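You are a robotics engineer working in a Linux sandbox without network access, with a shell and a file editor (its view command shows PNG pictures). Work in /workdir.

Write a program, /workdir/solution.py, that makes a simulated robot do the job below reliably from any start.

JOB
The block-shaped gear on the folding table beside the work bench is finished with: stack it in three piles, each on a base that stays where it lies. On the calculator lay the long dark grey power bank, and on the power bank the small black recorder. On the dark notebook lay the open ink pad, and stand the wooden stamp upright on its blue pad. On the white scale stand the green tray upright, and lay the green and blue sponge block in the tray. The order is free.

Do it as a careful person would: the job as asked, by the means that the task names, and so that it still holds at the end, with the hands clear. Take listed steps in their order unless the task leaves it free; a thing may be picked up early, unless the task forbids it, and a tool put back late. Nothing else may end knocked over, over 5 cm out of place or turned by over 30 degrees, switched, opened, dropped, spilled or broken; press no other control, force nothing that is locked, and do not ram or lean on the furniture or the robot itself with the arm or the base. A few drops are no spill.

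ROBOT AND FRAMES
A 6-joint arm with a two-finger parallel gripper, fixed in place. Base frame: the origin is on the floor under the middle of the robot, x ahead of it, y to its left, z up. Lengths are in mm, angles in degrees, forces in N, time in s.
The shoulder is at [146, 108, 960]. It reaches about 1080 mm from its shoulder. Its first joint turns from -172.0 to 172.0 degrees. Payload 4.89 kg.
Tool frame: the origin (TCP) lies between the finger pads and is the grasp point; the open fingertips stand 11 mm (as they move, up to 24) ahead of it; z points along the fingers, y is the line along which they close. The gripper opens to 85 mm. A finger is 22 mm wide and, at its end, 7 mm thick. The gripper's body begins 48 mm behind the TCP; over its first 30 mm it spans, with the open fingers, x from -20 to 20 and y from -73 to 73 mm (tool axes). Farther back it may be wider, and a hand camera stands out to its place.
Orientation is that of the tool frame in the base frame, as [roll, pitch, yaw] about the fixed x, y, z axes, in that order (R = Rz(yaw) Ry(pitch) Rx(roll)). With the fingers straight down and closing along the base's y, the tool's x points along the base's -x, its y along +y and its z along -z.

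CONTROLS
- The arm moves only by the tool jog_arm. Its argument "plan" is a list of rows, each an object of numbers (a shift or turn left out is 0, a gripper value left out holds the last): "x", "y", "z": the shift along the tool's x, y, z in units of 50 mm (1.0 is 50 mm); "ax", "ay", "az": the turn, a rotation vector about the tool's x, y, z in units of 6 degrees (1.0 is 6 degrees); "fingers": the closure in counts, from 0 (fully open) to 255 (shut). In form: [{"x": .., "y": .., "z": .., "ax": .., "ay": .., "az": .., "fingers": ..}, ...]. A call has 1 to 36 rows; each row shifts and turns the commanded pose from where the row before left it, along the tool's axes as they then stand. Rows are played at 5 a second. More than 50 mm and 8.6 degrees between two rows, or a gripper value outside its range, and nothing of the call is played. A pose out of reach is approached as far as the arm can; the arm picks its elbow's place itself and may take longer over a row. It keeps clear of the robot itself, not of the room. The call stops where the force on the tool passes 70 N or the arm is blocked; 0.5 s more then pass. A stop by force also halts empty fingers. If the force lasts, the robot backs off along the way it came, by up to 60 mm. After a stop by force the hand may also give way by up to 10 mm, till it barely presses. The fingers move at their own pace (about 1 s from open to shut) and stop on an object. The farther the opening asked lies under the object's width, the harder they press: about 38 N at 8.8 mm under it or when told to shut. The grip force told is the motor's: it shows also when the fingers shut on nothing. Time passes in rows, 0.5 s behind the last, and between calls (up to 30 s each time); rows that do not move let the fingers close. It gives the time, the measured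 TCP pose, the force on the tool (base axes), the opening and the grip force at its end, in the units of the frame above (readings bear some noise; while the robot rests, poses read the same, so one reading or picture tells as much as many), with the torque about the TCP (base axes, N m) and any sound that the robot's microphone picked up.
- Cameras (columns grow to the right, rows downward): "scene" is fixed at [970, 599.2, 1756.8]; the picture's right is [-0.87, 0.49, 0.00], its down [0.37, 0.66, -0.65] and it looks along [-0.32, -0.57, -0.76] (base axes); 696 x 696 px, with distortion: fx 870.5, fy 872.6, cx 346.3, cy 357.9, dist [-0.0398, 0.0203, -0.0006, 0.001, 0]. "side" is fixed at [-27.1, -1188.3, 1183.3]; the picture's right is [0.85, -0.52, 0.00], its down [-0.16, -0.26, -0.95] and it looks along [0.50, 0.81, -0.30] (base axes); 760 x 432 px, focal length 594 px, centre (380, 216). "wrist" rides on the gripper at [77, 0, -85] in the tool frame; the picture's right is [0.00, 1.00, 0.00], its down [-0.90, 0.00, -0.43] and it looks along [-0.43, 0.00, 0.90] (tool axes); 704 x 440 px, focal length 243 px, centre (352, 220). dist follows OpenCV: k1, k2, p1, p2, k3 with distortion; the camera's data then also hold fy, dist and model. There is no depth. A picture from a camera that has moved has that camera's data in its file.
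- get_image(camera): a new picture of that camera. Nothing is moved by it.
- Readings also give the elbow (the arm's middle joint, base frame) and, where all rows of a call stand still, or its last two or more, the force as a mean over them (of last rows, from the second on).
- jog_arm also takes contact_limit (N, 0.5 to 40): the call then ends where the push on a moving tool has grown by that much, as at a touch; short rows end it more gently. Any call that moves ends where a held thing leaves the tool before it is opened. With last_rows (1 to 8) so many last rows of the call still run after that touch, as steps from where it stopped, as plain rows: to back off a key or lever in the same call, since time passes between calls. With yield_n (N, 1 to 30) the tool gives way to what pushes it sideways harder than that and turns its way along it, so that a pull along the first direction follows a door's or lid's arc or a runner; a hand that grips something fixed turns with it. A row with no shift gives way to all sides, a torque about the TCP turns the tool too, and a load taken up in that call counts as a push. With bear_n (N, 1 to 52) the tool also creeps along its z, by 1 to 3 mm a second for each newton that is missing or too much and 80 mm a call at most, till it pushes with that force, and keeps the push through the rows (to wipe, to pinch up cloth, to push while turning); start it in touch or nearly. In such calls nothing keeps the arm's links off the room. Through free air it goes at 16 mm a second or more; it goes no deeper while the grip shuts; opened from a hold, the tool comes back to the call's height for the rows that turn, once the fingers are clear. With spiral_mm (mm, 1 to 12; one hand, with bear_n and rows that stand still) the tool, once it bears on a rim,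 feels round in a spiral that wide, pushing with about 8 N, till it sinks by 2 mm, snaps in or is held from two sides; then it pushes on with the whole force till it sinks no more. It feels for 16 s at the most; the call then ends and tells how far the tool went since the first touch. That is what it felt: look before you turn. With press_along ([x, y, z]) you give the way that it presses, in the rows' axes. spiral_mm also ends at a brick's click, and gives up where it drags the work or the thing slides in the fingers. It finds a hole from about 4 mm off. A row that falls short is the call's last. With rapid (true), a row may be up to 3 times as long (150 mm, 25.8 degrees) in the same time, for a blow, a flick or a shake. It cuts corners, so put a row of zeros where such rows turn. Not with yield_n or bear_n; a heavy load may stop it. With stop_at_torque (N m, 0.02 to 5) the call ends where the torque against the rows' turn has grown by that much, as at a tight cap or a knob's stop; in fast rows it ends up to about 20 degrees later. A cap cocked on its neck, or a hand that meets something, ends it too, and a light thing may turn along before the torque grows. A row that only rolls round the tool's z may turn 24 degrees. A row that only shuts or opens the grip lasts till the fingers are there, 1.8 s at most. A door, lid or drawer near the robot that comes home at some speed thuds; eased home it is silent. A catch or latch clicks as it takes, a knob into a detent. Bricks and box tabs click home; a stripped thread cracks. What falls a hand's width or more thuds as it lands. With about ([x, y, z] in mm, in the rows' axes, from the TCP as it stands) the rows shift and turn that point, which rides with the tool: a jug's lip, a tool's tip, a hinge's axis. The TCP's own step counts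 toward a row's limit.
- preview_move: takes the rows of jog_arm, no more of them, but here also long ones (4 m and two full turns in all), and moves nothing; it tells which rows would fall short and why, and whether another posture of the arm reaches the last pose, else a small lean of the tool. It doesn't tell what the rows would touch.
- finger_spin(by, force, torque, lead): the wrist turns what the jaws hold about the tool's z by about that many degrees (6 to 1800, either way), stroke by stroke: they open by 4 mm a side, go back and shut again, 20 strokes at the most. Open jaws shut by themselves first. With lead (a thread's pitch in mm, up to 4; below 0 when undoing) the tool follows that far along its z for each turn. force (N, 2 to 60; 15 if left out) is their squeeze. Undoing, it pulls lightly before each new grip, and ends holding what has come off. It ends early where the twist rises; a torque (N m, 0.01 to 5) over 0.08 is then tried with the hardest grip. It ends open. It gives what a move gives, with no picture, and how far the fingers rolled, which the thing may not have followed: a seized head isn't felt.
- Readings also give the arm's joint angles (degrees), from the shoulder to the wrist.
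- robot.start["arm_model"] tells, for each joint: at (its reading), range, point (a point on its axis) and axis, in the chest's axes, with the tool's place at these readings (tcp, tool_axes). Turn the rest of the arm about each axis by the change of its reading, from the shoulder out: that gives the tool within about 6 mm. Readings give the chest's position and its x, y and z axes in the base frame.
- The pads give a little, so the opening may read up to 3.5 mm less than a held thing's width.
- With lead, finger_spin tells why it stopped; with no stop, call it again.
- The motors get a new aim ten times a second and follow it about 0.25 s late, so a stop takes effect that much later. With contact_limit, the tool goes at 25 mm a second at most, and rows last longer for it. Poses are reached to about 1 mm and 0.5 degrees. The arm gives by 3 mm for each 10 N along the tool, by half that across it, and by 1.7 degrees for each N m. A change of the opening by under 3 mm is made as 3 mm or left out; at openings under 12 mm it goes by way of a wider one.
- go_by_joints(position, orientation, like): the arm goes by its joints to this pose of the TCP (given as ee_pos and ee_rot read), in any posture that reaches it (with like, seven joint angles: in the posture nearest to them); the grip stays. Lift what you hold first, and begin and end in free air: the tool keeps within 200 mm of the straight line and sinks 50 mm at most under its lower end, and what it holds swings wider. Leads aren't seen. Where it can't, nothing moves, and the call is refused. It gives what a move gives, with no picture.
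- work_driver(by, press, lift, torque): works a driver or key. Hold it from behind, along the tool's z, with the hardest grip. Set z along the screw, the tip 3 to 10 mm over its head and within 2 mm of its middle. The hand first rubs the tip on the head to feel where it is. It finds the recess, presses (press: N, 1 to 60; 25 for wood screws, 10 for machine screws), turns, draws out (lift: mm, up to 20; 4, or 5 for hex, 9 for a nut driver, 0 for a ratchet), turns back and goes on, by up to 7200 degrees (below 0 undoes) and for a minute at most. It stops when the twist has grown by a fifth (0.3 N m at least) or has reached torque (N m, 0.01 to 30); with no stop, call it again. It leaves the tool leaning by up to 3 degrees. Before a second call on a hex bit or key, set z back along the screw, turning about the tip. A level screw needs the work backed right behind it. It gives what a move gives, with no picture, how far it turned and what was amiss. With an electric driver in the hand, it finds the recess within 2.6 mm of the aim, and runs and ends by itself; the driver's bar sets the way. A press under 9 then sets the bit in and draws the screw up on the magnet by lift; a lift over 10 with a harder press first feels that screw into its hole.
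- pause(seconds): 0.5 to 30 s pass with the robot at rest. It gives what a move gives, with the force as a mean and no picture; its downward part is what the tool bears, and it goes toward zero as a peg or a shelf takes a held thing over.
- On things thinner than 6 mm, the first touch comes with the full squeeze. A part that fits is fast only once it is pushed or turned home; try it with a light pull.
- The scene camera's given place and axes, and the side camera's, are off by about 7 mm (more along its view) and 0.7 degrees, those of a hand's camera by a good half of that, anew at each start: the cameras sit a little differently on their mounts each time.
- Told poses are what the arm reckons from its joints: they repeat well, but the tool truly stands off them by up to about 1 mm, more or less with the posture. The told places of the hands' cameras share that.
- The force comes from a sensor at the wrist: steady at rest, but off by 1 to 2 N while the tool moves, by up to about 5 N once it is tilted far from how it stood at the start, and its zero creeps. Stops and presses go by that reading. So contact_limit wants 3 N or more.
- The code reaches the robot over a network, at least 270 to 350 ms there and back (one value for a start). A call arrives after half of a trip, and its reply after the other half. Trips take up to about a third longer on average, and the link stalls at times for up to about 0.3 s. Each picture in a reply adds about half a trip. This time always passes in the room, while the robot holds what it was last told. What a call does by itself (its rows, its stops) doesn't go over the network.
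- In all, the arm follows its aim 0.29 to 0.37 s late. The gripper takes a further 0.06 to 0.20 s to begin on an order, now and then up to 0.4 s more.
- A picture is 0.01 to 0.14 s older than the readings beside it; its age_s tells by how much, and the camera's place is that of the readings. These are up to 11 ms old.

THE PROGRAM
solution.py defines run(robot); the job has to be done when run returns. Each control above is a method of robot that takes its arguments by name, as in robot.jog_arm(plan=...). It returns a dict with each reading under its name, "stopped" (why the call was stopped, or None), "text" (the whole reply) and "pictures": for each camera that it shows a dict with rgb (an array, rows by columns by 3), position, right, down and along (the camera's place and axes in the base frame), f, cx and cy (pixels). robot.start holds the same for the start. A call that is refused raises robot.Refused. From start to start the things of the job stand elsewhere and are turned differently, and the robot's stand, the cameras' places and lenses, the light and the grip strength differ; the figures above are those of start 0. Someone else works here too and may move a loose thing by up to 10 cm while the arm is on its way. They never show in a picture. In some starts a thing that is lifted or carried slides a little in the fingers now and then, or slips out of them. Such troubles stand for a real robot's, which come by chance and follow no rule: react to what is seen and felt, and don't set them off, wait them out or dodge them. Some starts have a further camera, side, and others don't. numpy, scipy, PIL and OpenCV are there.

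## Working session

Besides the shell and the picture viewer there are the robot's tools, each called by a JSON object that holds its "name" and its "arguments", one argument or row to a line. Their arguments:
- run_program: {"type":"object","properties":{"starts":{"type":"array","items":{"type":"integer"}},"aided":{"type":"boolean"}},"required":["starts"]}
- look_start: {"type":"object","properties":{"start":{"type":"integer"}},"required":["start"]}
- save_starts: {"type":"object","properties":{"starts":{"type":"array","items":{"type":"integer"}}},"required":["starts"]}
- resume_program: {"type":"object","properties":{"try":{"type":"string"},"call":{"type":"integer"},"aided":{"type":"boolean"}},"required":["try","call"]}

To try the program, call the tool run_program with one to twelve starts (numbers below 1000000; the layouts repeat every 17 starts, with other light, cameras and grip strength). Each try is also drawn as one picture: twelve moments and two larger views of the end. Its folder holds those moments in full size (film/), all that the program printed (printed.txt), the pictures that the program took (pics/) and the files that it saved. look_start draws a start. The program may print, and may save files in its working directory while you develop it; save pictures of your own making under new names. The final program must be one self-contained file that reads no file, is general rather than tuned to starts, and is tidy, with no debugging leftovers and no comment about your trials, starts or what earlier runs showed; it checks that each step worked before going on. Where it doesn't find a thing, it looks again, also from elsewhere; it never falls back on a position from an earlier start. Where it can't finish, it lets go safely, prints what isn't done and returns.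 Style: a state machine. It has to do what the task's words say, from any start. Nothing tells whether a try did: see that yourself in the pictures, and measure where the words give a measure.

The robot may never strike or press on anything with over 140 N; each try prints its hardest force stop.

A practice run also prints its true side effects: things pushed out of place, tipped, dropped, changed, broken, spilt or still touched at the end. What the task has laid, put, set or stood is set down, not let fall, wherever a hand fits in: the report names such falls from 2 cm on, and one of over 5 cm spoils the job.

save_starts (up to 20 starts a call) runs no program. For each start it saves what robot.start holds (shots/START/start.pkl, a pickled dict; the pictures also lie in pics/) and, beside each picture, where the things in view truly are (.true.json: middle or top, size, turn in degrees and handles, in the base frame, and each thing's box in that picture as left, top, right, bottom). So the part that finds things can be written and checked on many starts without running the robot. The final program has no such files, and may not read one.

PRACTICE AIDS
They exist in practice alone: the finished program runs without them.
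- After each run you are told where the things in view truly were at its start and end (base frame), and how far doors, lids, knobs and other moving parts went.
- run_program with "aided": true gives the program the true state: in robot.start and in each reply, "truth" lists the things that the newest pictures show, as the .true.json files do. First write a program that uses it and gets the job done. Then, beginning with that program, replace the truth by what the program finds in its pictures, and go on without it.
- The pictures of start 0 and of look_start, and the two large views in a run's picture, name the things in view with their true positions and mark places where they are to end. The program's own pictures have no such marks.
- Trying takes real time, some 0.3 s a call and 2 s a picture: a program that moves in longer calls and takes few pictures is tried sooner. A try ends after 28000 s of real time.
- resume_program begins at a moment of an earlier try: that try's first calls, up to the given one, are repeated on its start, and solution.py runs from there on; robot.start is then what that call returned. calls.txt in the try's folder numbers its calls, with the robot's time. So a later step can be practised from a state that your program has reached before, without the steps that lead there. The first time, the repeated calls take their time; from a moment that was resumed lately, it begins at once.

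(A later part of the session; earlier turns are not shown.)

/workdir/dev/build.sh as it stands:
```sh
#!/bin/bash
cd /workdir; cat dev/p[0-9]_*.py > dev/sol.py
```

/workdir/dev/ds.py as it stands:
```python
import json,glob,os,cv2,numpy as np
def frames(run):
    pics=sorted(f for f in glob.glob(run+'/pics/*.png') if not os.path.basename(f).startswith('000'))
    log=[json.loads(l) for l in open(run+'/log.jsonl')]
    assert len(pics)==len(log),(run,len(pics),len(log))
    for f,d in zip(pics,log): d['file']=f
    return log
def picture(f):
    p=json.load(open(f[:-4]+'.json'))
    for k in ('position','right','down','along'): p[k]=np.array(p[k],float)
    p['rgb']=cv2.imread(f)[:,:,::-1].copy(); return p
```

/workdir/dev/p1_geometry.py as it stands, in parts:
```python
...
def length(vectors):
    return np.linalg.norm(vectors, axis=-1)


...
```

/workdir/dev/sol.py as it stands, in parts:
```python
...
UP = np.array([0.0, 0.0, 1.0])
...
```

```bash
cd /workdir && cat dev/p5_arm.py dev/p6_plan.py; cat dev/t_plan.py
```

```text
# ---------------------------------------------------------------- the arm

DOWN = rigid(turn=(0, 180, 0))
CAMERA_ON_TOOL = np.array([77.0, 0.0, -85.0])

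Posture = namedtuple("Posture", "heading reach roll bend wrist")


def tool_poses(coordinates):
    """Tool poses from rows of x, y, z, yaw and the lean about x and y."""
    rows = np.reshape(coordinates, (-1, 6))
    yaw = Rotation.from_rotvec(rows[:, 3:4] * UP, degrees=True)
    lean = Rotation.from_rotvec(np.c_[rows[:, 4:], np.zeros(len(rows))], degrees=True)
    poses = np.tile(np.eye(4), (len(rows), 1, 1))
    poses[:, :3, :3], poses[:, :3, 3] = (lean * yaw).as_matrix() @ DOWN[:3, :3], rows[:, :3]
    return poses.reshape(*np.shape(coordinates)[:-1], 4, 4)


def between(start, goal, step):
    """Poses from start to goal in a straight line, at most a step or 7 degrees apart."""
    shift, turn = place_of(goal) - place_of(start), turn_of(goal @ inverse(start))
    count = int(max(length(shift) / step, length(turn) / 7)) + 1
    return [shifted(turned(start, turn * share, place_of(start)), shift * share)
            for share in np.arange(1, count + 1) / count]


class Arm:
    """Moves the robot and keeps its latest readings."""

    def __init__(self, robot):
        self.robot, self.reading = robot, robot.start
        self.shoulder = np.add(robot.start["chest position"], robot.start["arm_model"]["point"][0])

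    @property
    def tool(self):
        turn = Rotation.from_euler("xyz", self.reading["ee_rot"], degrees=True)
        return rigid(self.reading["ee_pos"], turn.as_rotvec(degrees=True))

    @property
    def opening(self):
        return min(self.reading["width"], FULL_OPENING)

    def posture(self, tools):
        """How the arm stands for these tool poses, with points along its wrist."""
        axis = tools[..., :3, 2]
        centre = place_of(tools) - 242 * axis
        out = centre - self.shoulder
        heading = (np.arctan2(out[..., 1], out[..., 0])
                   - np.arcsin(np.minimum(134 / length(out[..., :2]), 1)))
        left = np.stack([-np.sin(heading), np.cos(heading), 0 * heading], -1)
        link = unit(np.cross(left, axis))
        joint = centre + 100 * link
        roll = np.arctan2((link * tools[..., :3, 1]).sum(-1), (link * tools[..., :3, 0]).sum(-1))
        wrist = [centre + 60 * axis, centre, centre - 50 * axis]
        wrist += [joint - offset * left for offset in (0, 65, 127, 160)]
        return Posture(np.degrees(heading), length(joint - 134 * left - self.shoulder),
                       np.degrees(roll), abs((axis * left).sum(-1)), np.stack(wrist, -2))

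    def coordinates(self, tool):
        """The inverse of tool_poses, with the yaw that the last joint reaches."""
        sine = np.cross(-UP, tool[:3, 2])
        lean = unit(sine) * np.degrees(np.arctan2(length(sine), -tool[2, 2]))
        yaw = turn_of(rigid(turn=-lean) @ tool @ DOWN)[2]
        heading = self.posture(tool).heading
        return np.array([*place_of(tool), heading + wrap(yaw - heading), *lean[:2]])

    def play(self, poses, opening=None, **options):
        """Moves through these poses, one a row; tells whether nothing stopped the arm."""
        rows = []
        for before, after in zip([self.tool, *poses], poses):
            step = inverse(before) @ after
            values = np.r_[place_of(step) / 50, turn_of(step) / 6].tolist()
            rows.append(dict(zip(("x", "y", "z", "ax", "ay", "az"), values)))
        if opening is not None:
            rows[0]["fingers"] = self.closure(opening)
        for first in range(0, len(rows), 36):
            self.reading = self.robot.jog_arm(plan=rows[first:first + 36], **options)
            if self.reading["stopped"]:
                return False
        return True

    def move(self, *goals, step, **options):
        """Moves in straight lines through these poses, a step a row."""
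        legs = zip([self.tool, *goals], goals)
        return self.play([pose for leg in legs for pose in between(*leg, step)], **options)

    @staticmethod
    def closure(opening):
        return int(np.clip(round(255 * (1 - opening / FULL_OPENING)), 0, 255))

    def set_opening(self, opening):
        self.reading = self.robot.jog_arm(plan=[{"fingers": self.closure(opening)}])

    def picture(self):
        return self.robot.get_image(camera="wrist")["pictures"]["wrist"]


# ---------------------------------------------------------------- the job

# A grip closes along the thing's y, turned by one of the yaws. The pads hold at (out, height),
# depth behind their tips and slanted like the faces they hold. The tool may lean about the
# closing line, slide along the pads and be drawn back. squeeze is the opening asked to hold.
Grip = namedtuple("Grip", "yaws out height depth slant width squeeze openings leans slides backs")

GRIPS = {
    "power bank": [Grip([90], 0, 17, 11, 0, 78, 68, [85], [0, 15, 30], [0, 15], [0, 4, 8])],
    "recorder": [Grip([90], 0, 18, 11, 0, 60, 50, [76, 69], [0, 15, 30], [0, 15], [0, 4, 9])],
    "sponge": [Grip([90], 0, 20, 8, 0, 52, 46, [77, 69], [0, 15, 30], [0, 12], [0, 4, 7])],
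    "ink pad": [Grip([0], -35.5, 11, 5, 0, 72.5, 62, [85, 81], [0], [0, 12, 24], [0])],
    "stamp": [Grip(range(0, 180, 30), 0, 55, 17, 0, 28, 18, [52, 40], [0, 20, 45, 60, 70], [0],
                   [0, 4, 8])],
    "tray": [Grip([0, 180], 51, 24, 11, -10, 3, 0, [26, 16], [0, 15], [0, 20], [0, 5]),
             Grip([90, 270], 66, 24, 11, -10, 3, 0, [26, 16], [0, 15], [0, 15], [0, 5])],
}

# The thing goes onto the seat, a pose on its base, at one of the offsets, and is to lie
# within the area, given by its half sizes.
Step = namedtuple("Step", "thing base seat area offsets")

STEPS = [
    Step("power bank", "calculator", rigid((0, 0, 15.7), (3.1, 0, 0)), (55, 102), [(0, 0)]),
    Step("recorder", "power bank", rigid((0, -12, 28)), (44, 65), [(0, 0)]),
    Step("sponge", "tray", rigid((0, 0, 4)), (66, 50), [(-9, 0), (9, 0)]),
    Step("ink pad", "notebook", rigid((2.5, 0, 12)), (85, 112),
         list(product((0, -14, 14), (0, -14, 14, -28, 28)))),
    Step("stamp", "ink pad", rigid((0, -36, 14)), (49, 30.5), [(0, 0), (-14, 0), (14, 0)]),
    Step("tray", "scale", rigid((0, 18, 18)), (88, 88), [(0, 0)]),
]


def slack(step, on_seat):
    """How far within the area the thing stays at this pose, given from the seat."""
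    corners = apply(on_seat, corners_of(SHAPES[step.thing]))
    return (step.area - abs(corners[:, :2])).min()


# ---------------------------------------------------------------- planning

BLOCKED = 1e3

# A hold is the tool's pose in the thing's frame; a stance is where the fingers close or open.
Hold = namedtuple("Hold", "grip pose")
Stance = namedtuple("Stance", "tool opening")


def cheapest(options, complete):
    """The best of (cost, option) pairs, once complete has added its (cost, result) to each."""
    best = BLOCKED, None
    for cost, option in sorted(options, key=lambda pair: pair[0]):
        if cost >= best[0]:
            break
        more, result = complete(option)
        if cost + more < best[0]:
            best = cost + more, result
    return best


def holds_of(name):
    """All ways to hold a thing, as (cost, hold) pairs."""
    def both_ways(values):
        return sorted({sign * value for value in values for sign in (1, -1)})

    for grip in GRIPS[name]:
        for yaw, lean, slide, back, flip in product(
                grip.yaws, both_ways(grip.leans), both_ways(grip.slides), grip.backs, (0, 180)):
            ahead = grip.depth - tip_reach(grip.width) - back
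            pose = (rigid(turn=yaw * UP) @ rigid((slide, grip.out, grip.height), (grip.slant, 0, 0))
                    @ DOWN @ rigid(turn=(0, lean, 0)) @ rigid((0, 0, ahead), flip * UP))
            yield 0.5 * abs(slide) + 2 * back, Hold(grip, pose)


def way_out(tool):
    """The most upward direction in which the pads slide off what is between them."""
    return unit(UP - tool[2, 1] * tool[:3, 1])


class Planner:
    """Chooses holds, viewpoints and routes that keep clear of the things and of the fan."""

    def __init__(self, arm, room):
        self.arm, self.room = arm, room

    def strain(self, tools):
        """The cost of these tool poses for the arm's reach, its joints and the fan's head."""
        posture = self.arm.posture(tools)
        cost = (30 * ramp(posture.reach, 760, 810) ** 2 + 12 * ramp(abs(posture.roll), 80, 160)
                + 40 * (1 + tools[..., 2, 2]) ** 0.5)
        low = posture.wrist[..., 2].min(-1) < self.room.table.top + 100
        blocked = (posture.reach > 810) | (abs(posture.roll) > 160) | (posture.bend > 0.95) | low
        head = self.room.fan_head()
        if head is not None:
            gap = np.minimum(length(posture.wrist - head).min(-1) - 45,
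                             length(apply(tools, corners_of(HOUSINGS)) - head).min(-1))
            cost += 40 * ramp(gap - FAN_HEAD_RADIUS, 45, -10) ** 2
            blocked |= gap - FAN_HEAD_RADIUS < -10
        return cost + BLOCKED * blocked

    def turning(self, start, goals):
        """The cost of rolling the tool from one pose to others."""
        return 0.03 * abs(self.arm.posture(goals).roll - self.arm.posture(start).roll)

    def stance(self, tool, grip, terrains):
        """The best opening with which to close or open at this pose: (cost, stance)."""
        def crowding(opening):
            points = apply(tool, hand_points(opening, 12))
            return sum(cost for cost, terrain in terrains if terrain.gap(points) < 2)

        aside = self.room.table.margin(self.arm.posture(tool).wrist[1]) < -100
        if aside or abs(tool[2, 1]) > 0.7:
            return BLOCKED, None
        closed = crowding(grip.width)
        return cheapest([(4 * rank, opening) for rank, opening in enumerate(grip.openings)],
                        lambda opening: (max(closed, crowding(opening)), Stance(tool, opening)))

    def surroundings(self, *without):
        """The terrain at three margins, each with the cost of touching it."""
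        terrain = self.room.terrain(*without)
        return [(BLOCKED, terrain), (25, terrain.widened(2)), (8, terrain.widened(6))]

    def seats(self, step):
        """Poses for the thing on its base, as (cost, pose) pairs."""
        seat = self.room.things[step.base].pose @ step.seat
        goals = []
        for yaw, offset in product(range(0, 360, 15), step.offsets):
            on_seat = rigid((*offset, 0), yaw * UP)
            if slack(step, on_seat) > 5:
                askew = 15 * abs(np.sin(np.radians(2 * yaw)))
                goals.append((askew + 0.3 * length(offset) + max(0, 18 - slack(step, on_seat)),
                              seat @ on_seat))
        return goals

    def free_places(self, thing):
        """Poses for the thing on the bare table near where it is, as (cost, pose) pairs."""
        table, terrain = self.room.table, self.room.terrain(thing).widened(10)
        spots = table.grid(25.0).reshape(-1, 2)
        spots = spots[np.argsort(length(spots - thing.middle[:2]))[:500]]
        points, goals = cloud(thing.parts, 12), []
        for rank, turn in enumerate([(0, 0, 0)] + OTHER_RESTS.get(thing.name, [])[:1]):
            for yaw in range(0, 360, 20):
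                lying = rigid(turn=yaw * UP) @ rigid(turn=turn)
                turned_points = apply(lying, points)
                covered = spots[:, None] + turned_points[:, :2]
                free = ((terrain.under(covered).max(1) <= table.top)
                        & (table.margin(covered).min(1) > 20))
                z = table.top - turned_points[:, 2].min()
                goals += [(150 * rank + 0.1 * length(spot - thing.middle[:2]),
                           shifted(lying, (*spot, z))) for spot in spots[free][:24:4]]
        return goals

    def putting(self, hold, start, goals, terrains):
        """The best of the goals for a thing held so: (cost, stance)."""
        if not goals:
            return BLOCKED, None
        tools = np.array([pose for _, pose in goals]) @ hold.pose
        costs = [cost for cost, _ in goals] + self.strain(tools) + self.turning(start, tools)
        return cheapest(zip(costs, tools), lambda tool: self.stance(tool, hold.grip, terrains))

    def taking(self, thing, goals, failed):
        """The best hold that also serves for one of the goals, with its stance, or None."""
        terrains = self.surroundings(thing)
        cleared = self.surroundings(thing, *self.room.riders(thing))
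        costs, holds = zip(*holds_of(thing.name))
        tools = thing.pose @ np.array([hold.pose for hold in holds])
        costs = costs + self.strain(tools) + self.turning(self.arm.tool, tools)
        for tool in failed:
            costs += 20 * (length(tools[:, :3] - tool[:3]).max(-1) < 6)

        def complete(hold):
            cost, stance = self.stance(thing.pose @ hold.pose, hold.grip, terrains)
            if stance is not None:
                cost += self.putting(hold, stance.tool, goals, cleared)[0]
            return cost, (hold, stance)

        return cheapest(zip(costs, holds), complete)[1]

    def viewpoint(self, target, distance, earlier=()):
        """A tool pose that shows the target from that far, not from near earlier eyes."""
        ahead = CAMERA_ON_TOOL + distance * unit(np.array([-0.2, 0, 1]))
        tools = np.array([rigid(target, yaw * UP) @ DOWN @ rigid(turn=lean) @ rigid(-ahead)
                          for yaw in range(0, 360, 15)
                          for lean in product((0, -15, 15), (0, -15, 15, 30), [0])])
        eyes = apply(tools, [CAMERA_ON_TOOL])[:, 0]
        costs = (self.strain(tools) + 2 * self.turning(self.arm.tool, tools)
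                 + 60 * (1 - unit(eyes - target)[:, 2]))
        for eye in earlier:
            costs += 40 * ramp(length(eyes - eye), 130, 30)
        return tools[costs.argmin()]

    def route(self, goal, opening, clearance=None):
        """Tool poses to the goal; with a load, to above it, and no higher than the clearance."""
        room, start = self.room, self.arm.tool
        terrain = room.terrain().widened(8)
        hand = hand_points(round(opening), 18)
        load = [apply(inverse(start) @ thing.pose, cloud(thing.parts, 14)) for thing in room.held]

        def lifted(coordinates):
            rise = 20 * (not load) + 8 - terrain.gap(apply(tool_poses(coordinates), hand))
            if load:
                below = terrain.gap(apply(tool_poses(coordinates), load[0]))
                rise = np.maximum(rise, clearance - below)
            return coordinates + np.eye(6)[2] * np.maximum(rise, -np.inf if load else 0)[..., None]

        ends = self.arm.coordinates(start), self.arm.coordinates(goal)
        change = ends[1] - ends[0]
        line = np.linspace(*ends, int(max(length(change[:2]) / 20, length(change[3:]) / 7)) + 2)
        bearing = np.arctan2(change[1], change[0])
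        across = np.array([-np.sin(bearing), np.cos(bearing), 0, 0, 0, 0])
        offsets = np.arange(-21, 22) * 12.0
        tools = tool_poses(lifted(line[:, None] + offsets[:, None] * across))
        costs = 1 + 0.3 * self.strain(tools)
        if load:
            costs += self.hazard(apply(tools, load[0]), terrain)
        chosen = offsets[cheapest_line(costs, offsets, length(change[:2]) / (len(line) - 1))]
        for _ in range(2):
            chosen[1:-1] = (chosen[:-2] + 2 * chosen[1:-1] + chosen[2:]) / 4
        path = line + chosen[:, None] * across
        path = lifted(np.insert(path, range(1, len(path)), (path[:-1] + path[1:]) / 2, 0))
        if load:
            path[:, 2] = sliding_window_view(np.pad(path[:, 2], 1, "edge"), 3).max(1)
        return list(tool_poses(path)) + ([] if load else [goal])

    def hazard(self, points, terrain):
        """The cost of a load slipping out here: onto an edge, a button or off the table."""
        beneath, table = terrain.under(points), self.room.table
        cost = (0.3 * beneath.std(-1) + 0.05 * (beneath.max(-1) - table.top)
                + 40 * ramp(table.margin(points.mean(-2)), 60, -20) ** 2)
        for thing in self.room.others(*self.room.held):
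            if thing.name in BUTTONS:
                button = apply(thing.pose, BUTTONS[thing.name])
                cost += 4 * (length(points[..., :2] - button[:2]).min(-1) < 20)
        return cost


def cheapest_line(costs, offsets, spacing):
    """The cheapest choice of an offset at each station, from the middle one to the middle one."""
    jumps = abs(offsets[:, None] - offsets)
    ways = np.where(jumps <= 36, np.hypot(max(spacing, 10), jumps), np.inf)
    totals, origins = np.where(offsets == 0, 0, np.inf), []
    for before, after in zip(costs, costs[1:]):
        options = totals + ways * (before + after[:, None])
        totals = options.min(1)
        origins.append(options.argmin(1))
    line = [len(offsets) // 2]
    for origin in reversed(origins):
        line.append(origin[line[-1]])
    return line[::-1]


from tv import *
import time
class R_: pass
def world(s):
    d=pickle.load(open(f'/workdir/shots/{s}/start.pkl','rb')); TP={}
    for f in glob.glob(f'/workdir/shots/{s}/pics/*.true.json'): TP.update(true_poses(json.load(open(f))['things']))
    r=R_(); r.start=d; arm=Arm(r); t=Table.__new__(Table); t.top=700; t.half=np.array([275,530.]); t.pose=rigid([*TP['tray'][0][:2,3]+49,700],(0,0,6)); t.parts=[solid(YELLOW, block(*np.outer(t.half, (-1, 1)), [0]))]
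    room=Room(t); TP['fan']=(rigid([*TP['tray'][0][:2,3]+(192,78),700]),0)
    for n,(P,_) in TP.items(): P=P.copy(); P[2,3]=700; room.things[n].pose=P; room.things[n].missing=False
    return arm,room,Planner(arm,room)
def put(arm,T): arm.reading=dict(ee_pos=T[:3,3],ee_rot=Rotation.from_matrix(T[:3,:3]).as_euler('xyz',degrees=True),width=85)
def gap(pl,T):
    p=pl.arm.posture(T); h=pl.room.fan_head(); return int(min(length(p.wrist-h).min()-45,length(apply(T,corners_of(HOUSINGS))-h).min())-142)
def topview(room):
    H=room.terrain().heights; im=cv2.applyColorMap(np.clip((H-700)*3+40,0,255).astype(np.uint8),cv2.COLORMAP_BONE)
    cv2.polylines(im,[np.int32([((apply(room.table.pose,corners_of(room.table.parts))[[0,1,3,2],1::-1])+1400)/2])],True,(0,255,255)); return im
if __name__=='__main__':
  ims=[]
  for s in map(int,sys.argv[1:]):
    arm,room,pl=world(s); out=[]; t0=time.time(); im=topview(room)
    for k,st in enumerate(STEPS):
        th=room.things[st.thing]; goals=pl.seats(st); r=pl.taking(th,goals,[])
        if r is None: out.append(st.thing+' NONE'); continue
        hold,stn=r; c1=pl.stance(stn.tool,hold.grip,pl.surroundings(th))[0]; room.held=[th]+room.riders(th); put(arm,stn.tool); ters=pl.surroundings()
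        c,g=pl.putting(hold,stn.tool,goals,ters); c2=pl.stance(g.tool,hold.grip,ters)[0]
        path=pl.route(g.tool,hold.grip.width,25); P=np.array(path)@inverse(hold.pose)
        cv2.polylines(im,[np.int32((P[:,1::-1,3]+1400)/2)],False,[(0,0,255),(0,255,0),(255,0,0),(255,0,255),(0,165,255),(255,255,0)][k])
        out.append(f'{st.thing[:5]} c{c1:.0f}/{c2:.0f} t{180-tilt_of(stn.tool):.0f} r{arm.posture(g.tool).reach:.0f} g{min(gap(pl,stn.tool),gap(pl,g.tool))}/{min(gap(pl,T) for T in path)} z{P[:,2,3].max()-700:.0f}')
        D=g.tool@inverse(stn.tool)
        for h in room.held: h.pose=D@h.pose
        room.held=[]; put(arm,g.tool)
    print(s,' | '.join(out),round(time.time()-t0,1))
    ims.append(cv2.addWeighted(im,.7,topview(room),.3,0)[900:1290,280:900])
  sheet(ims[:6],3)
```

```bash
cd /workdir && cat dev/tv.py dev/aided2.py; cat dev/t_survey.py dev/t_table.py
```

```text
import sys,pickle; sys.path.insert(0,'/workdir/dev')
from ds import *
import sol
from sol import *
NAMES={'calculator':'calculator','notebook':'notebook','power bank':'power bank','recorder':'small recorder','ink pad':'ink pad','stamp':'rubber stamp','tray':'green parts tray','sponge':'sponge','scale':'kitchen scale pan_top'}
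RUNS=['004_start0']+['005_start%d'%i for i in range(1,7)]
def tool_of(d):
    T=np.eye(4); T[:3,:3]=Rotation.from_euler('xyz',d['rot'],degrees=True).as_matrix(); T[:3,3]=d['pos']; return T
def view_of(d,m=np.eye(4)):
    p=picture(d['file']); v=View(p,m,tool_of(d),d['width']); v.rgb=p['rgb']; v.tool=tool_of(d); return v
def true_poses(truth):
    T={t['name']+('_top' if 'top' in t else ''):t for t in truth}; out={}
    for n,k in NAMES.items():
        if k not in T: continue
        t=T[k]
        if n=='scale': P=rigid([*t['top'][:2],700],[0,0,t['yaw']])@rigid([0,-18,0]); tilt=0
        elif n=='sponge':
            c=np.array(t['corners'])[:,:2]; e=max([c[1]-c[0],c[2]-c[1]],key=np.linalg.norm)
            P=rigid([*t['centre'][:2],t['centre'][2]-16],[0,0,np.degrees(np.arctan2(e[1],e[0]))-90]); tilt=0 if t['top_z']-t['centre'][2]<18 else 9
        else:
            P=rigid([*t['centre'][:2],t['foot_top_z'][0] if t['tilt']==0 else t['centre'][2]-t['size'][2]/2],[0,0,t['yaw']]); tilt=t['tilt']
        out[n]=(P,tilt)
    return out
def rimpix(v,parts,pose): return v.rim(parts,pose,np.zeros_like(v.blank))[0].pixels if 0 else np.vstack([v.project(v.contour(apply(pose,p.points))[1]) for p in parts if p.kind!=HOLLOW])
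def draw(im,v,parts,pose,col=(0,0,255),s=1):
    for p in rimpix(v,parts,pose):
        if np.abs(p).max()<3000: cv2.circle(im,tuple(np.round((p+.5)*s-.5).astype(int).tolist()),0 if s<2 else 1,col,-1)
def big(v,s): return cv2.resize(v.rgb[:,:,::-1],None,fx=s,fy=s,interpolation=cv2.INTER_CUBIC)
def crop(v,parts,poses,size=400):
    pix=rimpix(v,parts,poses[0]); c=(pix.min(0)+pix.max(0))/2; h=(pix.max(0)-pix.min(0)).max()/2+14; s=size/2/h
    A=np.array([[s,0,size/2-s*c[0]],[0,s,size/2-s*c[1]]]); im=cv2.warpAffine((255*(v.rgb[:,:,::-1]/255.)**.8).astype(np.uint8),A,(size,size),flags=cv2.INTER_CUBIC)
    for P,col in zip(poses,[(0,0,255),(255,0,255)]):
        for p in rimpix(v,parts,P): cv2.circle(im,tuple(np.clip(np.round(A@[*p,1]),-999,9999).astype(int).tolist()),1,col,-1)
    return im
def sheet(ims,cols,f='/tmp/v/a.png'):
    ims=list(ims)
    while len(ims)%cols: ims.append(np.zeros_like(ims[0]))
    cv2.imwrite(f,np.vstack([np.hstack(ims[i:i+cols]) for i in range(0,len(ims),cols)]))
def survey_of(run): return [d for d in frames('runs/'+run) if d['tag']=='survey' and d['cam']=='wrist']
def mount_of(run):
    S=survey_of(run); return measure_mount([picture(d['file']) for d in S],tool_of(S[0]))
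def held_name(d):
    t=d['tag'].split(' ',1)
    if t[0] in('lifted','held','mid','over','set'): return {v:k for k,v in NAMES.items()}[t[1]]
def error(n,P,Q):
    E=inverse(P)@Q; y=turn_of(E)[2]
    if n in('notebook','tray','sponge','stamp'): y=(y+90)%180-90
    return np.round([*(Q[:3,3]-P[:3,3]),y],1)
import numpy as np, cv2, pickle, json
from scipy.spatial.transform import Rotation as Rot
def pose_of(r):
    return np.array(r['ee_pos'],float), Rot.from_euler('xyz',r['ee_rot'],degrees=True).as_matrix()
def rz(a): return Rot.from_euler('z',a,degrees=True).as_matrix()
def down(yaw,lean=0):
    return rz(yaw)@np.diag([-1.,1,-1])@Rot.from_euler('y',lean,degrees=True).as_matrix()
def wrap(a,m=360): return (a+m/2)%m-m/2
def tip(w): return 11+np.sqrt(57.15**2-(w/2-5.3)**2)-43.4
def counts(w): return int(np.clip(round((85.1-w)/0.3337),0,255))
_f=open('out.txt','w')
def print(*a):
    _f.write(' '.join(str(x) for x in a)+'\n'); _f.flush()
class Arm:
    def __init__(s,robot):
        s.r=robot; s.last=robot.start; s.p,s.R=pose_of(s.last); s.T={}; s.upd(robot.start); s.log=open('log.jsonl','w'); s.held=None
    def upd(s,r):
        for t in r.get('truth',[]): s.T[t['name']+('_top' if 'top' in t else '')]=t
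        if 'sponge' in s.T and 'yaw' not in s.T['sponge']:
            c=np.array(s.T['sponge']['corners'])[:,:2]; e=[c[1]-c[0],c[2]-c[1]]; e=max(e,key=np.linalg.norm)
            s.T['sponge']['yaw']=float(np.degrees(np.arctan2(e[1],e[0]))-90)
    def go(s,p1,R1,step=45,w=None,tag='',**kw):
        p1=np.array(p1,float); p0,R0=s.p,s.R
        rv=Rot.from_matrix(R0.T@R1).as_rotvec()
        n=int(max(1,np.ceil(np.linalg.norm(p1-p0)/step),np.ceil(np.degrees(np.linalg.norm(rv))/8)))
        out=[];R=R0
        for i in range(n):
            d=R.T@(p1-p0)/n/50; a=np.degrees(rv)/n/6
            out.append(dict(x=d[0],y=d[1],z=d[2],ax=a[0],ay=a[1],az=a[2]))
            if w is not None: out[-1]['fingers']=counts(w)
            R=R@Rot.from_rotvec(rv/n).as_matrix()
        rows=[{k:float(v) for k,v in r.items()} for r in out]
        s.p,s.R=p1,R1
        for i in range(0,len(rows),36):
            s.last=s.r.jog_arm(plan=rows[i:i+36],**kw)
            if s.last['stopped']:
                s.p,s.R=pose_of(s.last); break
        q,Q=pose_of(s.last); r=s.last
        if np.linalg.norm(q-s.p)>2 and not r['stopped']: s.p,s.R=q,Q
        print('  go',tag,np.round(p1,1),'err',np.round(q-p1,1),'F',r['ft_force'],r['wrist_torque'],'w',r['width'],r['grasp_force'],'t',r['t'],r['stopped'] or '',r.get('sound',''),[k for k in r if k not in ('stopped', 'text', 't', 'ee_pos', 'ee_rot', 'ft_force', 'wrist_torque', 'width', 'grasp_force', 'joint angles', 'elbow', "joints allow a turn about the tool's z of", 'chest position', 'chest axes', 'truth', 'pictures')] or '')
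        return r
    def grip(s,w):
        r=s.last=s.r.jog_arm(plan=[dict(fingers=counts(w))])
        print('  grip',w,r['width'],r['grasp_force'],r['ft_force'],r['t'],r['stopped'] or '')
        return r
    def pic(s,tag,cam='wrist'):
        old=dict(s.T); r=s.r.get_image(camera=cam); s.upd(r)
        for k,t in s.T.items():
            if k in old and 'centre' in t and k!=s.held and 'key' not in k and np.linalg.norm(np.subtract(t['centre'],old[k]['centre']))>4: print('CHANGE',tag,k,old[k]['centre'],old[k].get('yaw'),'->',t['centre'],t.get('yaw'),t.get('tilt'),'tcp',s.last['ee_pos'])
        if s.held:
            t=s.T[s.held]; q,Q=pose_of(s.last); print('  INHAND',tag,np.round(Q.T@(t['centre']-q)),'tilt',t.get('tilt'),'w',s.last['width'])
        s.log.write(json.dumps(dict(tag=tag,cam=cam,truth=r['truth'],pos=s.last['ee_pos'],rot=s.last['ee_rot'],width=s.last['width'],t=s.last['t']))+'\n'); s.log.flush()
        return r
def loc(t,x,y):
    return np.array(t.get('centre',t.get('top')))[:2]+rz(t['yaw'])[:2,:2]@[x,y]

JOBS=[('ink pad','notebook',(0,-35),90,72,6,85,0),
      ('green parts tray','kitchen scale pan_top',(0,-50),90,3,13,30,0),
      ('sponge','green parts tray',(0,0),0,54,12,74,48),
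      ('power bank','calculator',(0,0),0,78,6,85,0),
      ('small recorder','power bank',(0,0),0,60,8,74,0),
      ('rubber stamp','ink pad_top',(0,0),0,52,7,66,0)]
TOP={'notebook':713,'kitchen scale pan_top':718,'calculator':716,'power bank':744,'green parts tray':722,'ink pad_top':727}
def ctr(t): return np.array(t.get('centre',t.get('top')))
def run(robot):
    a=Arm(robot); T=a.T
    a.go([a.p[0],a.p[1],1000],down(0))
    x0=T['green parts tray']['centre'][0]; y0=T['green parts tray']['centre'][1]
    for y in (-200,100,400):
        a.go([x0-90,y0+y,1000],down(0)); a.pic('survey')
    a.go([x0+130,y0+450,900],down(0)); a.pic('survey')
    a.go([x0-70,y0+350,900],down(0))
    for name,base,g,ax,w,th,op,sq in JOBS:
      for attempt in range(4):
        print('JOB',name,attempt); a.held=None
        t=dict(T[name]); old=ctr(t)
        if name=='green parts tray': g=min([(0,50),(0,-50)],key=lambda g:loc(t,*g)[0])
        xy=loc(t,*g); yaw=wrap(t['yaw']+ax-90,180)
        R0=down(yaw)
        if name=='green parts tray': R0=Rot.from_rotvec(-np.sign(g[1])*np.radians(10)*rz(t['yaw'])[:,0]).as_matrix()@R0
        z0=t['foot_top_z'][0] if 'foot_top_z' in t else t['top_z']-32
        P=np.array([*xy,z0+th+tip(w)]); up=-R0[:,2]
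        if name=='green parts tray': P[:2]+=rz(t['yaw'])[:2,1]*np.sign(g[1])*3.5
        a.go([*xy,a.p[2]],down(yaw),w=85); a.go([*xy,830],down(yaw)); a.pic('hover '+name)
        if np.linalg.norm(ctr(T[name])-old)>3: a.go([*xy,850],down(yaw)); continue
        if t.get('tilt',0)>10: print('TILTED',t); a.go([*xy,850],down(yaw)); break
        a.go(P+up*(38 if name!='rubber stamp' else 70),R0,w=op); a.pic('near '+name)
        if np.linalg.norm(ctr(T[name])-old)>3: a.go([*xy,850],down(yaw)); continue
        r=a.go(P,R0,step=5,contact_limit=6); a.pic('around '+name)
        if np.linalg.norm(ctr(T[name])-old)>3 or r['stopped']: a.go([*xy,850],down(yaw)); continue
        r=a.grip(sq); a.held=name
        zc={'ink pad':805,'green parts tray':815,'sponge':815,'power bank':810,'small recorder':825,'rubber stamp':825}[name]
        r=a.go(P+[0,0,25],R0,step=10,tag='lift'); a.pic('lifted '+name)
        def gone(r): return r['stopped'] or r['grasp_force']<3 or r['width']<w/2
        def lost():
            print('LOST',a.last['text'][:400]); a.pic('lost '+name); print(T[name]); a.held=None; a.grip(85); a.go([*a.p[:2],850],a.R); a.go([min(a.p[0],x0-70),a.p[1],880],down(0)); a.pic('lost '+name)
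        if gone(r): lost(); continue
        r=a.go([*P[:2],zc],R0,step=25,tag='lift')
        if gone(r): lost(); continue
        b=dict(T[base]); ok=False
        for k in range(3):
            b=dict(T[base]); byaw=b['yaw']; old=ctr(b)
            if name in ('sponge','green parts tray'): byaw+=90
            opts=[byaw+d for d in ((0,180) if name!='ink pad' else (0,90,180,270))]
            def cost(o):
                c=abs(wrap(yaw+wrap(o-t['yaw'])))
                if name=='ink pad': c+=-4*(rz(o)[:2,:2]@g)@[-.7,1]
                return c
            o=min(opts,key=cost); D=rz(o-t['yaw'])
            Q=ctr(b)+D@(P-ctr(t)); R=D@R0
            if k==0:
                mid=Rot.from_rotvec(Rot.from_matrix(R0@down(0).T).as_rotvec()/2).as_matrix()@down(0)
                r=a.go([x0-90,Q[1]-60 if Q[0]>x0+50 else (Q[1]+P[1])/2,zc],down(0) if name!='green parts tray' else R0,tag='carry'); a.pic('mid '+name)
                if gone(r): break
            r=a.go([*Q[:2],zc],R,tag='carry'); a.pic('over '+name)
            if gone(r): break
            if np.linalg.norm(ctr(T[base])-old)<3: ok=True; break
        if not ok: lost(); continue
        Q[2]=TOP[base]+P[2]-z0
        if base in('calculator','power bank'): R=Rot.from_rotvec(np.radians(3.1)*rz(T['calculator']['yaw'])[:,0]).as_matrix()@R
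        r=a.go(Q+[0,0,12],R,step=25)
        if gone(r): lost(); continue
        a.go(Q-[0,0,8],R,step=1.5,contact_limit=4,tag='set')
        a.pic('set '+name); a.held=None
        a.grip(min(85,w+16)); a.go(a.p-R[:,2]*(35 if name!='rubber stamp' else 70),R,step=15); a.go([*Q[:2],860],R,w=85); a.pic('placed '+name); print('  placed',T[name]['centre'],T[name].get('tilt'),ctr(T[base]))
        if Q[0]>x0+50: a.go([x0-70,y0+350,860],down(0))
        else: a.go([min(Q[0],x0-70),Q[1],860],down(0))
        break
    a.go([x0-80,y0+250,950],down(0)); a.pic('end'); a.pic('end','scene')
from tv import *
import time
for run in RUNS:
    S=survey_of(run); m=mount_of(run); V=[view_of(d,m) for d in S]; TP={}
    for d in S: TP.update(true_poses(d['truth']))
    t0=time.time(); room=Room(Table(V,700)); print(run,np.round(room.table.pose[:2,3]-TP['tray'][0][:2,3]-49),np.round(room.table.half*2))
    TP['fan']=(shifted(TP['tray'][0],(189,85,0)),0); out=[]
    for n,t in room.things.items():
        sc,sh,P=room.find(t,V); out.append(f'{n[:6]} {sc:.2f} {error(n,TP[n][0],P)[[0,1,3]].tolist() if P is not None else None}')
    print('   ',' | '.join(out),round(time.time()-t0,1))
from tv import *
for s in range(17):
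    d=pickle.load(open(f'/workdir/shots/{s}/start.pkl','rb')); T=tool_of(dict(pos=d['ee_pos'],rot=d['ee_rot']))
    V=[View(d['pictures']['scene']),View(d['pictures']['wrist'],tool=T)]
    t=Table(V,700); tr=true_poses(json.load(open(f'/workdir/shots/{s}/pics/000_scene.true.json'))['things']).get('tray')
    print(s,np.round(t.pose[:2,3]-(tr[0][:2,3]+49 if tr else 0)),np.round(t.half*2),round(turn_of(t.pose)[2],1))
```

View /workdir/start0/pics/000_scene.png

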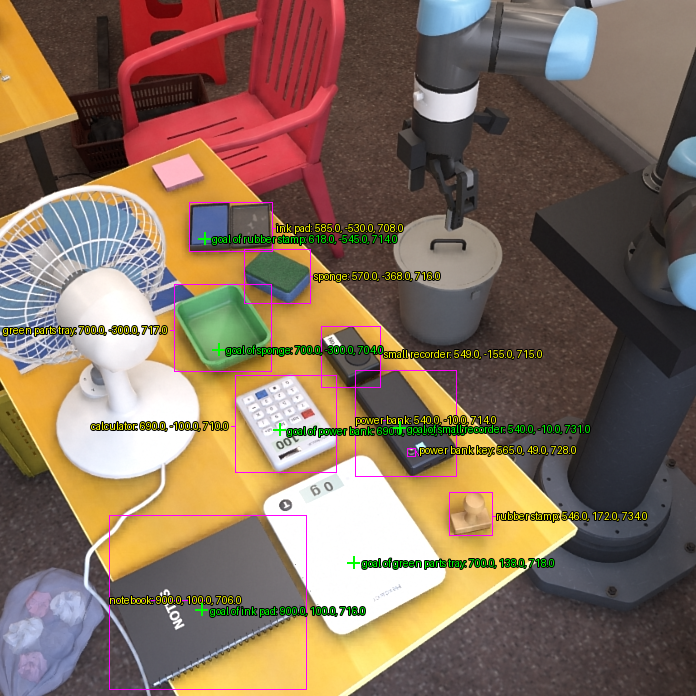

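```bash
cd /workdir && python - <<'E'
import re
p='dev/p6_plan.py'; s=open(p).read()
s=s.replace("+ 40 * (1 + tools[..., 2, 2]) ** 0.5)","+ 30 * length(tools[..., :3, 2] + UP))")
open(p,'w').write(s)
E
bash dev/build.sh; python dev/t_plan.py $(seq 0 16)
```

```text
0 power c0/0 t0 r526 g39/35 z57 | recor c0/0 t0 r531 g29/30 z69 | spong c0/12 t0 r598 g21/18 z60 | ink p c0/0 t0 r740 g29/31 z73 | stamp c0/0 t0 r743 g38/47 z53 | tray c4/0 t18 r513 g54/43 z56 2.5
1 power c0/0 t0 r570 g39/35 z50 | recor c0/0 t0 r574 g29/30 z68 | spong c0/12 t0 r625 g21/17 z60 | ink p c0/0 t0 r763 g28/31 z73 | stamp c0/0 t0 r766 g38/46 z53 | tray c4/0 t18 r580 g54/43 z56 2.0
2 power c0/0 t0 r577 g39/35 z44 | recor c0/0 t0 r581 g29/30 z69 | spong c0/12 t0 r644 g21/17 z60 | ink p c0/0 t0 r750 g25/27 z98 | stamp c0/0 t0 r752 g34/43 z53 | tray c4/0 t18 r560 g54/43 z56 2.2
3 power c0/0 t0 r537 g39/35 z43 | recor c0/0 t0 r543 g29/30 z68 | spong c0/12 t0 r622 g21/18 z60 | ink p c0/0 t0 r733 g38/41 z59 | stamp c0/0 t0 r737 g48/56 z53 | tray c4/0 t18 r495 g54/43 z56 2.2
4 power c0/0 t0 r492 g68/70 z53 | recor c0/0 t0 r495 g71/71 z70 | spong c0/12 t0 r598 g21/17 z60 | ink p c0/0 t0 r704 g20/22 z101 | stamp c0/0 t0 r707 g30/38 z53 | tray c4/0 t18 r513 g54/43 z66 2.3
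5 power c0/0 t0 r526 g39/35 z44 | recor c0/0 t0 r527 g39/39 z70 | spong c0/12 t0 r598 g21/18 z60 | ink p c0/0 t0 r718 g31/34 z101 | stamp c0/0 t0 r721 g41/49 z53 | tray c4/0 t18 r513 g54/43 z56 2.0
6 power c0/0 t0 r577 g39/35 z44 | recor c0/0 t0 r581 g29/30 z68 | spong c0/12 t0 r644 g21/17 z60 | ink p c0/0 t0 r750 g25/27 z73 | stamp c0/0 t0 r752 g34/43 z53 | tray c4/0 t18 r560 g54/43 z56 2.0
7 power c0/0 t0 r577 g39/35 z58 | recor c0/0 t0 r581 g29/30 z68 | spong c0/4 t0 r644 g20/17 z60 | ink p c0/0 t0 r758 g24/26 z73 | stamp c0/0 t0 r761 g33/42 z53 | tray c4/0 t18 r560 g54/43 z56 2.0
8 power c0/0 t0 r587 g39/35 z43 | recor c0/0 t0 r593 g29/30 z68 | spong c0/12 t0 r667 g21/17 z60 | ink p c0/0 t0 r778 g85/87 z43 | stamp c0/0 t0 r781 g93/100 z53 | tray c4/0 t18 r544 g54/43 z56 1.9
9 power c0/0 t0 r538 g39/35 z50 | recor c0/0 t0 r544 g29/30 z68 | spong c0/12 t0 r622 g21/17 z60 | ink p c0/0 t0 r734 g38/41 z73 | stamp c0/0 t0 r737 g48/56 z53 | tray c4/0 t18 r495 g54/43 z56 2.0
10 power c0/0 t0 r496 g65/62 z45 | recor c0/0 t0 r500 g60/61 z71 | spong c0/4 t0 r598 g20/18 z60 | ink p c0/0 t0 r754 g31/34 z98 | stamp c0/0 t0 r757 g40/49 z53 | tray c37/0 t10 r529 g102/91 z103 1.9
11 power c0/0 t0 r621 g39/35 z44 | recor c0/0 t0 r624 g29/30 z68 | spong c0/12 t0 r673 g21/18 z60 | ink p c0/0 t0 r779 g33/36 z73 | stamp c0/0 t0 r781 g42/51 z53 | tray c4/0 t18 r626 g54/43 z56 2.0
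12 power c0/0 t0 r577 g39/35 z43 | recor c0/0 t0 r581 g29/30 z69 | spong c0/12 t0 r644 g21/18 z60 | ink p c0/0 t0 r750 g25/27 z73 | stamp c0/0 t0 r752 g34/43 z53 | tray c4/0 t18 r560 g54/43 z56 2.0
13 power c0/0 t0 r621 g39/35 z43 | recor c0/0 t0 r622 g39/39 z70 | spong c0/12 t0 r673 g21/17 z60 | ink p c0/0 t0 r779 g33/36 z73 | stamp c0/0 t0 r781 g42/50 z53 | tray c4/0 t18 r627 g54/43 z56 2.0
14 power c0/0 t0 r587 g39/35 z44 | recor c0/0 t0 r593 g29/30 z69 | spong c0/12 t0 r667 g21/17 z60 | ink p c0/0 t0 r746 g35/38 z71 | stamp c0/0 t0 r748 g45/53 z53 | tray c4/0 t18 r544 g54/43 z56 2.0
15 power c0/0 t0 r570 g39/35 z58 | recor c0/0 t0 r574 g29/30 z69 | spong c12/12 t0 r625 g21/17 z60 | ink p c0/0 t0 r772 g13/16 z73 | stamp c0/0 t0 r775 g23/32 z53 | tray c4/0 t18 r580 g54/43 z56 2.1
16 power c0/0 t0 r577 g39/35 z44 | recor c0/0 t0 r577 g39/39 z70 | spong c0/12 t0 r644 g21/17 z60 | ink p c0/0 t0 r750 g25/27 z101 | stamp c0/0 t0 r752 g34/43 z53 | tray c4/0 t18 r560 g54/43 z56 2.0
```

```bash
cd /workdir && python dev/t_plan.py 0 2 4 5 10 16 >/dev/null; ls runs/005_start2 | head -20; cat runs/005_start2/*.txt | grep -v "^  go\|INHAND" | head -80
```

```text
calls.txt
film
film.png
log.jsonl
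out.txt
pics
printed.txt
solution.py
1 1.3 s jog_arm
2 4.8 s jog_arm
3 5.2 s get_image
4 7.8 s jog_arm
5 8.1 s get_image
6 10.7 s jog_arm
7 11.1 s get_image
8 13.4 s jog_arm
9 13.9 s get_image
10 16.1 s jog_arm
11 20.6 s jog_arm
12 23.0 s jog_arm
13 23.3 s get_image
14 25.0 s jog_arm
15 25.3 s get_image
16 28.1 s jog_arm
17 28.4 s get_image
18 30.9 s jog_arm
19 32.5 s jog_arm
20 32.8 s get_image
21 34.6 s jog_arm
22 38.3 s jog_arm
23 38.6 s get_image
24 42.5 s jog_arm
25 42.8 s get_image
26 43.3 s get_image
27 45.9 s jog_arm
28 47.1 s jog_arm
29 50.6 s jog_arm
30 50.9 s get_image
31 54.5 s jog_arm
32 56.0 s jog_arm
33 56.3 s get_image
34 57.9 s jog_arm
35 58.3 s get_image
36 61.0 s jog_arm
37 61.4 s get_image
38 63.9 s jog_arm
39 65.5 s jog_arm
40 65.9 s get_image
41 67.5 s jog_arm
42 71.2 s jog_arm
43 71.6 s get_image
44 72.1 s get_image
45 74.7 s jog_arm
46 76.1 s jog_arm
47 77.4 s jog_arm
48 77.7 s get_image
49 79.3 s jog_arm
50 80.7 s jog_arm
51 81.0 s get_image
52 82.7 s jog_arm
53 83.0 s get_image
54 85.8 s jog_arm
55 86.2 s get_image
56 88.6 s jog_arm
57 90.2 s jog_arm
58 90.6 s get_image
59 92.2 s jog_arm
60 93.7 s jog_arm
61 94.0 s get_image
62 97.6 s jog_arm
63 98.0 s get_image
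64 99.8 s jog_arm
65 102.7 s jog_arm
66 103.0 s get_image
67 105.0 s jog_arm
68 106.6 s jog_arm
69 108.0 s jog_arm
70 108.4 s get_image
71 112.0 s jog_arm
72 115.4 s jog_arm
73 116.7 s jog_arm
74 117.0 s get_image
75 119.3 s jog_arm
76 119.6 s get_image
77 122.4 s jog_arm
78 122.8 s get_image
79 124.8 s jog_arm
80 126.3 s jog_arm
```

View /tmp/v/a.png

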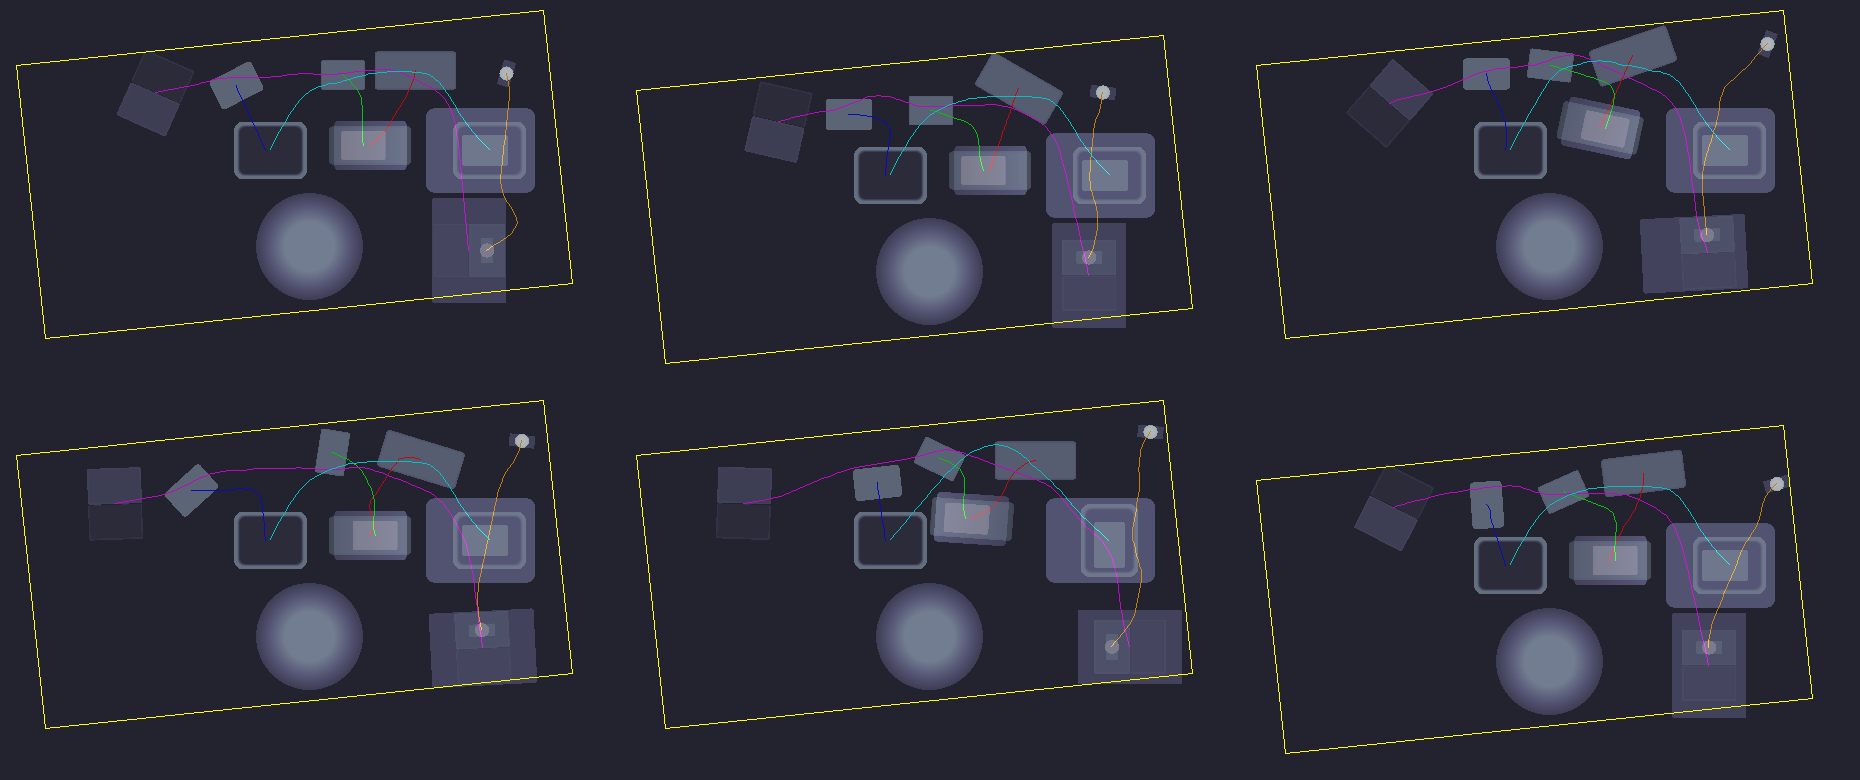

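```bash
cd /workdir && cat runs/005_start2/printed.txt | tail -20; grep -n "LOST\|JOB\|INHAND\|CHANGE\|TILTED" runs/005_start2/out.txt | cut -c1-220 | head -90
```

```text
7:JOB ink pad 0
14:  INHAND lifted ink pad [-2. 36. 16.] tilt 0 w 72.5
17:  INHAND mid ink pad [-3. 36. 19.] tilt 1 w 72.5
19:  INHAND over ink pad [-3. 43. 84.] tilt 0 w 35.5
20:LOST t: 42.5
33:  INHAND lost ink pad [-3. 43. 84.] tilt 0 w 35.5
38:JOB ink pad 1
45:  INHAND lifted ink pad [-0. 36. 16.] tilt 0 w 72.5
48:  INHAND mid ink pad [-37.  46.  78.] tilt 0 w 3.5
49:LOST t: 71.2
62:  INHAND lost ink pad [-37.  46.  78.] tilt 0 w 3.5
67:JOB ink pad 2
74:  INHAND lifted ink pad [ 1. 36. 16.] tilt 0 w 72.5
77:  INHAND mid ink pad [ 0. 36. 16.] tilt 0 w 72.5
79:  INHAND over ink pad [ 0. 37. 15.] tilt 0 w 72.5
82:  INHAND set ink pad [ 0. 36. 15.] tilt 0 w 72.5
88:JOB green parts tray 0
95:  INHAND lifted green parts tray [-0. 50. 30.] tilt 0 w 2.7
98:  INHAND mid green parts tray [-98.  26.  86.] tilt 3 w 0.0
99:LOST t: 131.0
111:  INHAND lost green parts tray [-98.  26.  86.] tilt 3 w 0.0
116:JOB green parts tray 1
123:  INHAND lifted green parts tray [ -0. -51.  25.] tilt 3 w 2.7
126:  INHAND mid green parts tray [ -0. -50.  25.] tilt 3 w 2.7
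128:  INHAND over green parts tray [ -1. -49.  31.] tilt 3 w 2.7
131:  INHAND set green parts tray [ -1. -50.  31.] tilt 2 w 2.7
137:JOB sponge 0
144:  INHAND lifted sponge [-0. -0. 22.] tilt None w 49.9
147:  INHAND mid sponge [-0.  0. 22.] tilt None w 49.9
149:  INHAND over sponge [-0.  1. 22.] tilt None w 49.9
152:  INHAND set sponge [ 0.  0. 19.] tilt None w 50.3
158:JOB power bank 0
165:  INHAND lifted power bank [-1. -1.  6.] tilt 0 w 78.0
168:  INHAND mid power bank [-1. -0.  6.] tilt 0 w 78.0
170:  INHAND over power bank [-2.  0.  6.] tilt 1 w 78.0
173:  INHAND set power bank [-1.  1.  6.] tilt 3 w 78.0
179:JOB small recorder 0
186:  INHAND lifted small recorder [ 0. -0. 37.] tilt 0 w 54.2
187:LOST t: 267.4
199:  INHAND lost small recorder [ 0. 17. 37.] tilt 0 w 54.2
204:JOB small recorder 1
211:  INHAND lifted small recorder [ 1.  0. 11.] tilt 0 w 60.1
214:  INHAND mid small recorder [ 1. -0. 11.] tilt 0 w 60.1
216:  INHAND over small recorder [ 1. -0. 16.] tilt 0 w 60.1
219:  INHAND set small recorder [ 1.  0. 15.] tilt 3 w 60.1
225:JOB rubber stamp 0
232:  INHAND lifted rubber stamp [ 0. -0. 18.] tilt 0 w 38.2
233:LOST t: 329.4
246:  INHAND lost rubber stamp [ 0. -0. 18.] tilt 0 w 38.2
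251:JOB rubber stamp 1
258:  INHAND lifted rubber stamp [-0. -0. -6.] tilt 0 w 51.9
261:  INHAND mid rubber stamp [-0. -0. -6.] tilt 0 w 51.9
263:  INHAND over rubber stamp [-1.  0. -2.] tilt 0 w 51.9
266:  INHAND set rubber stamp [-0.  0. -3.] tilt 0 w 51.9
```

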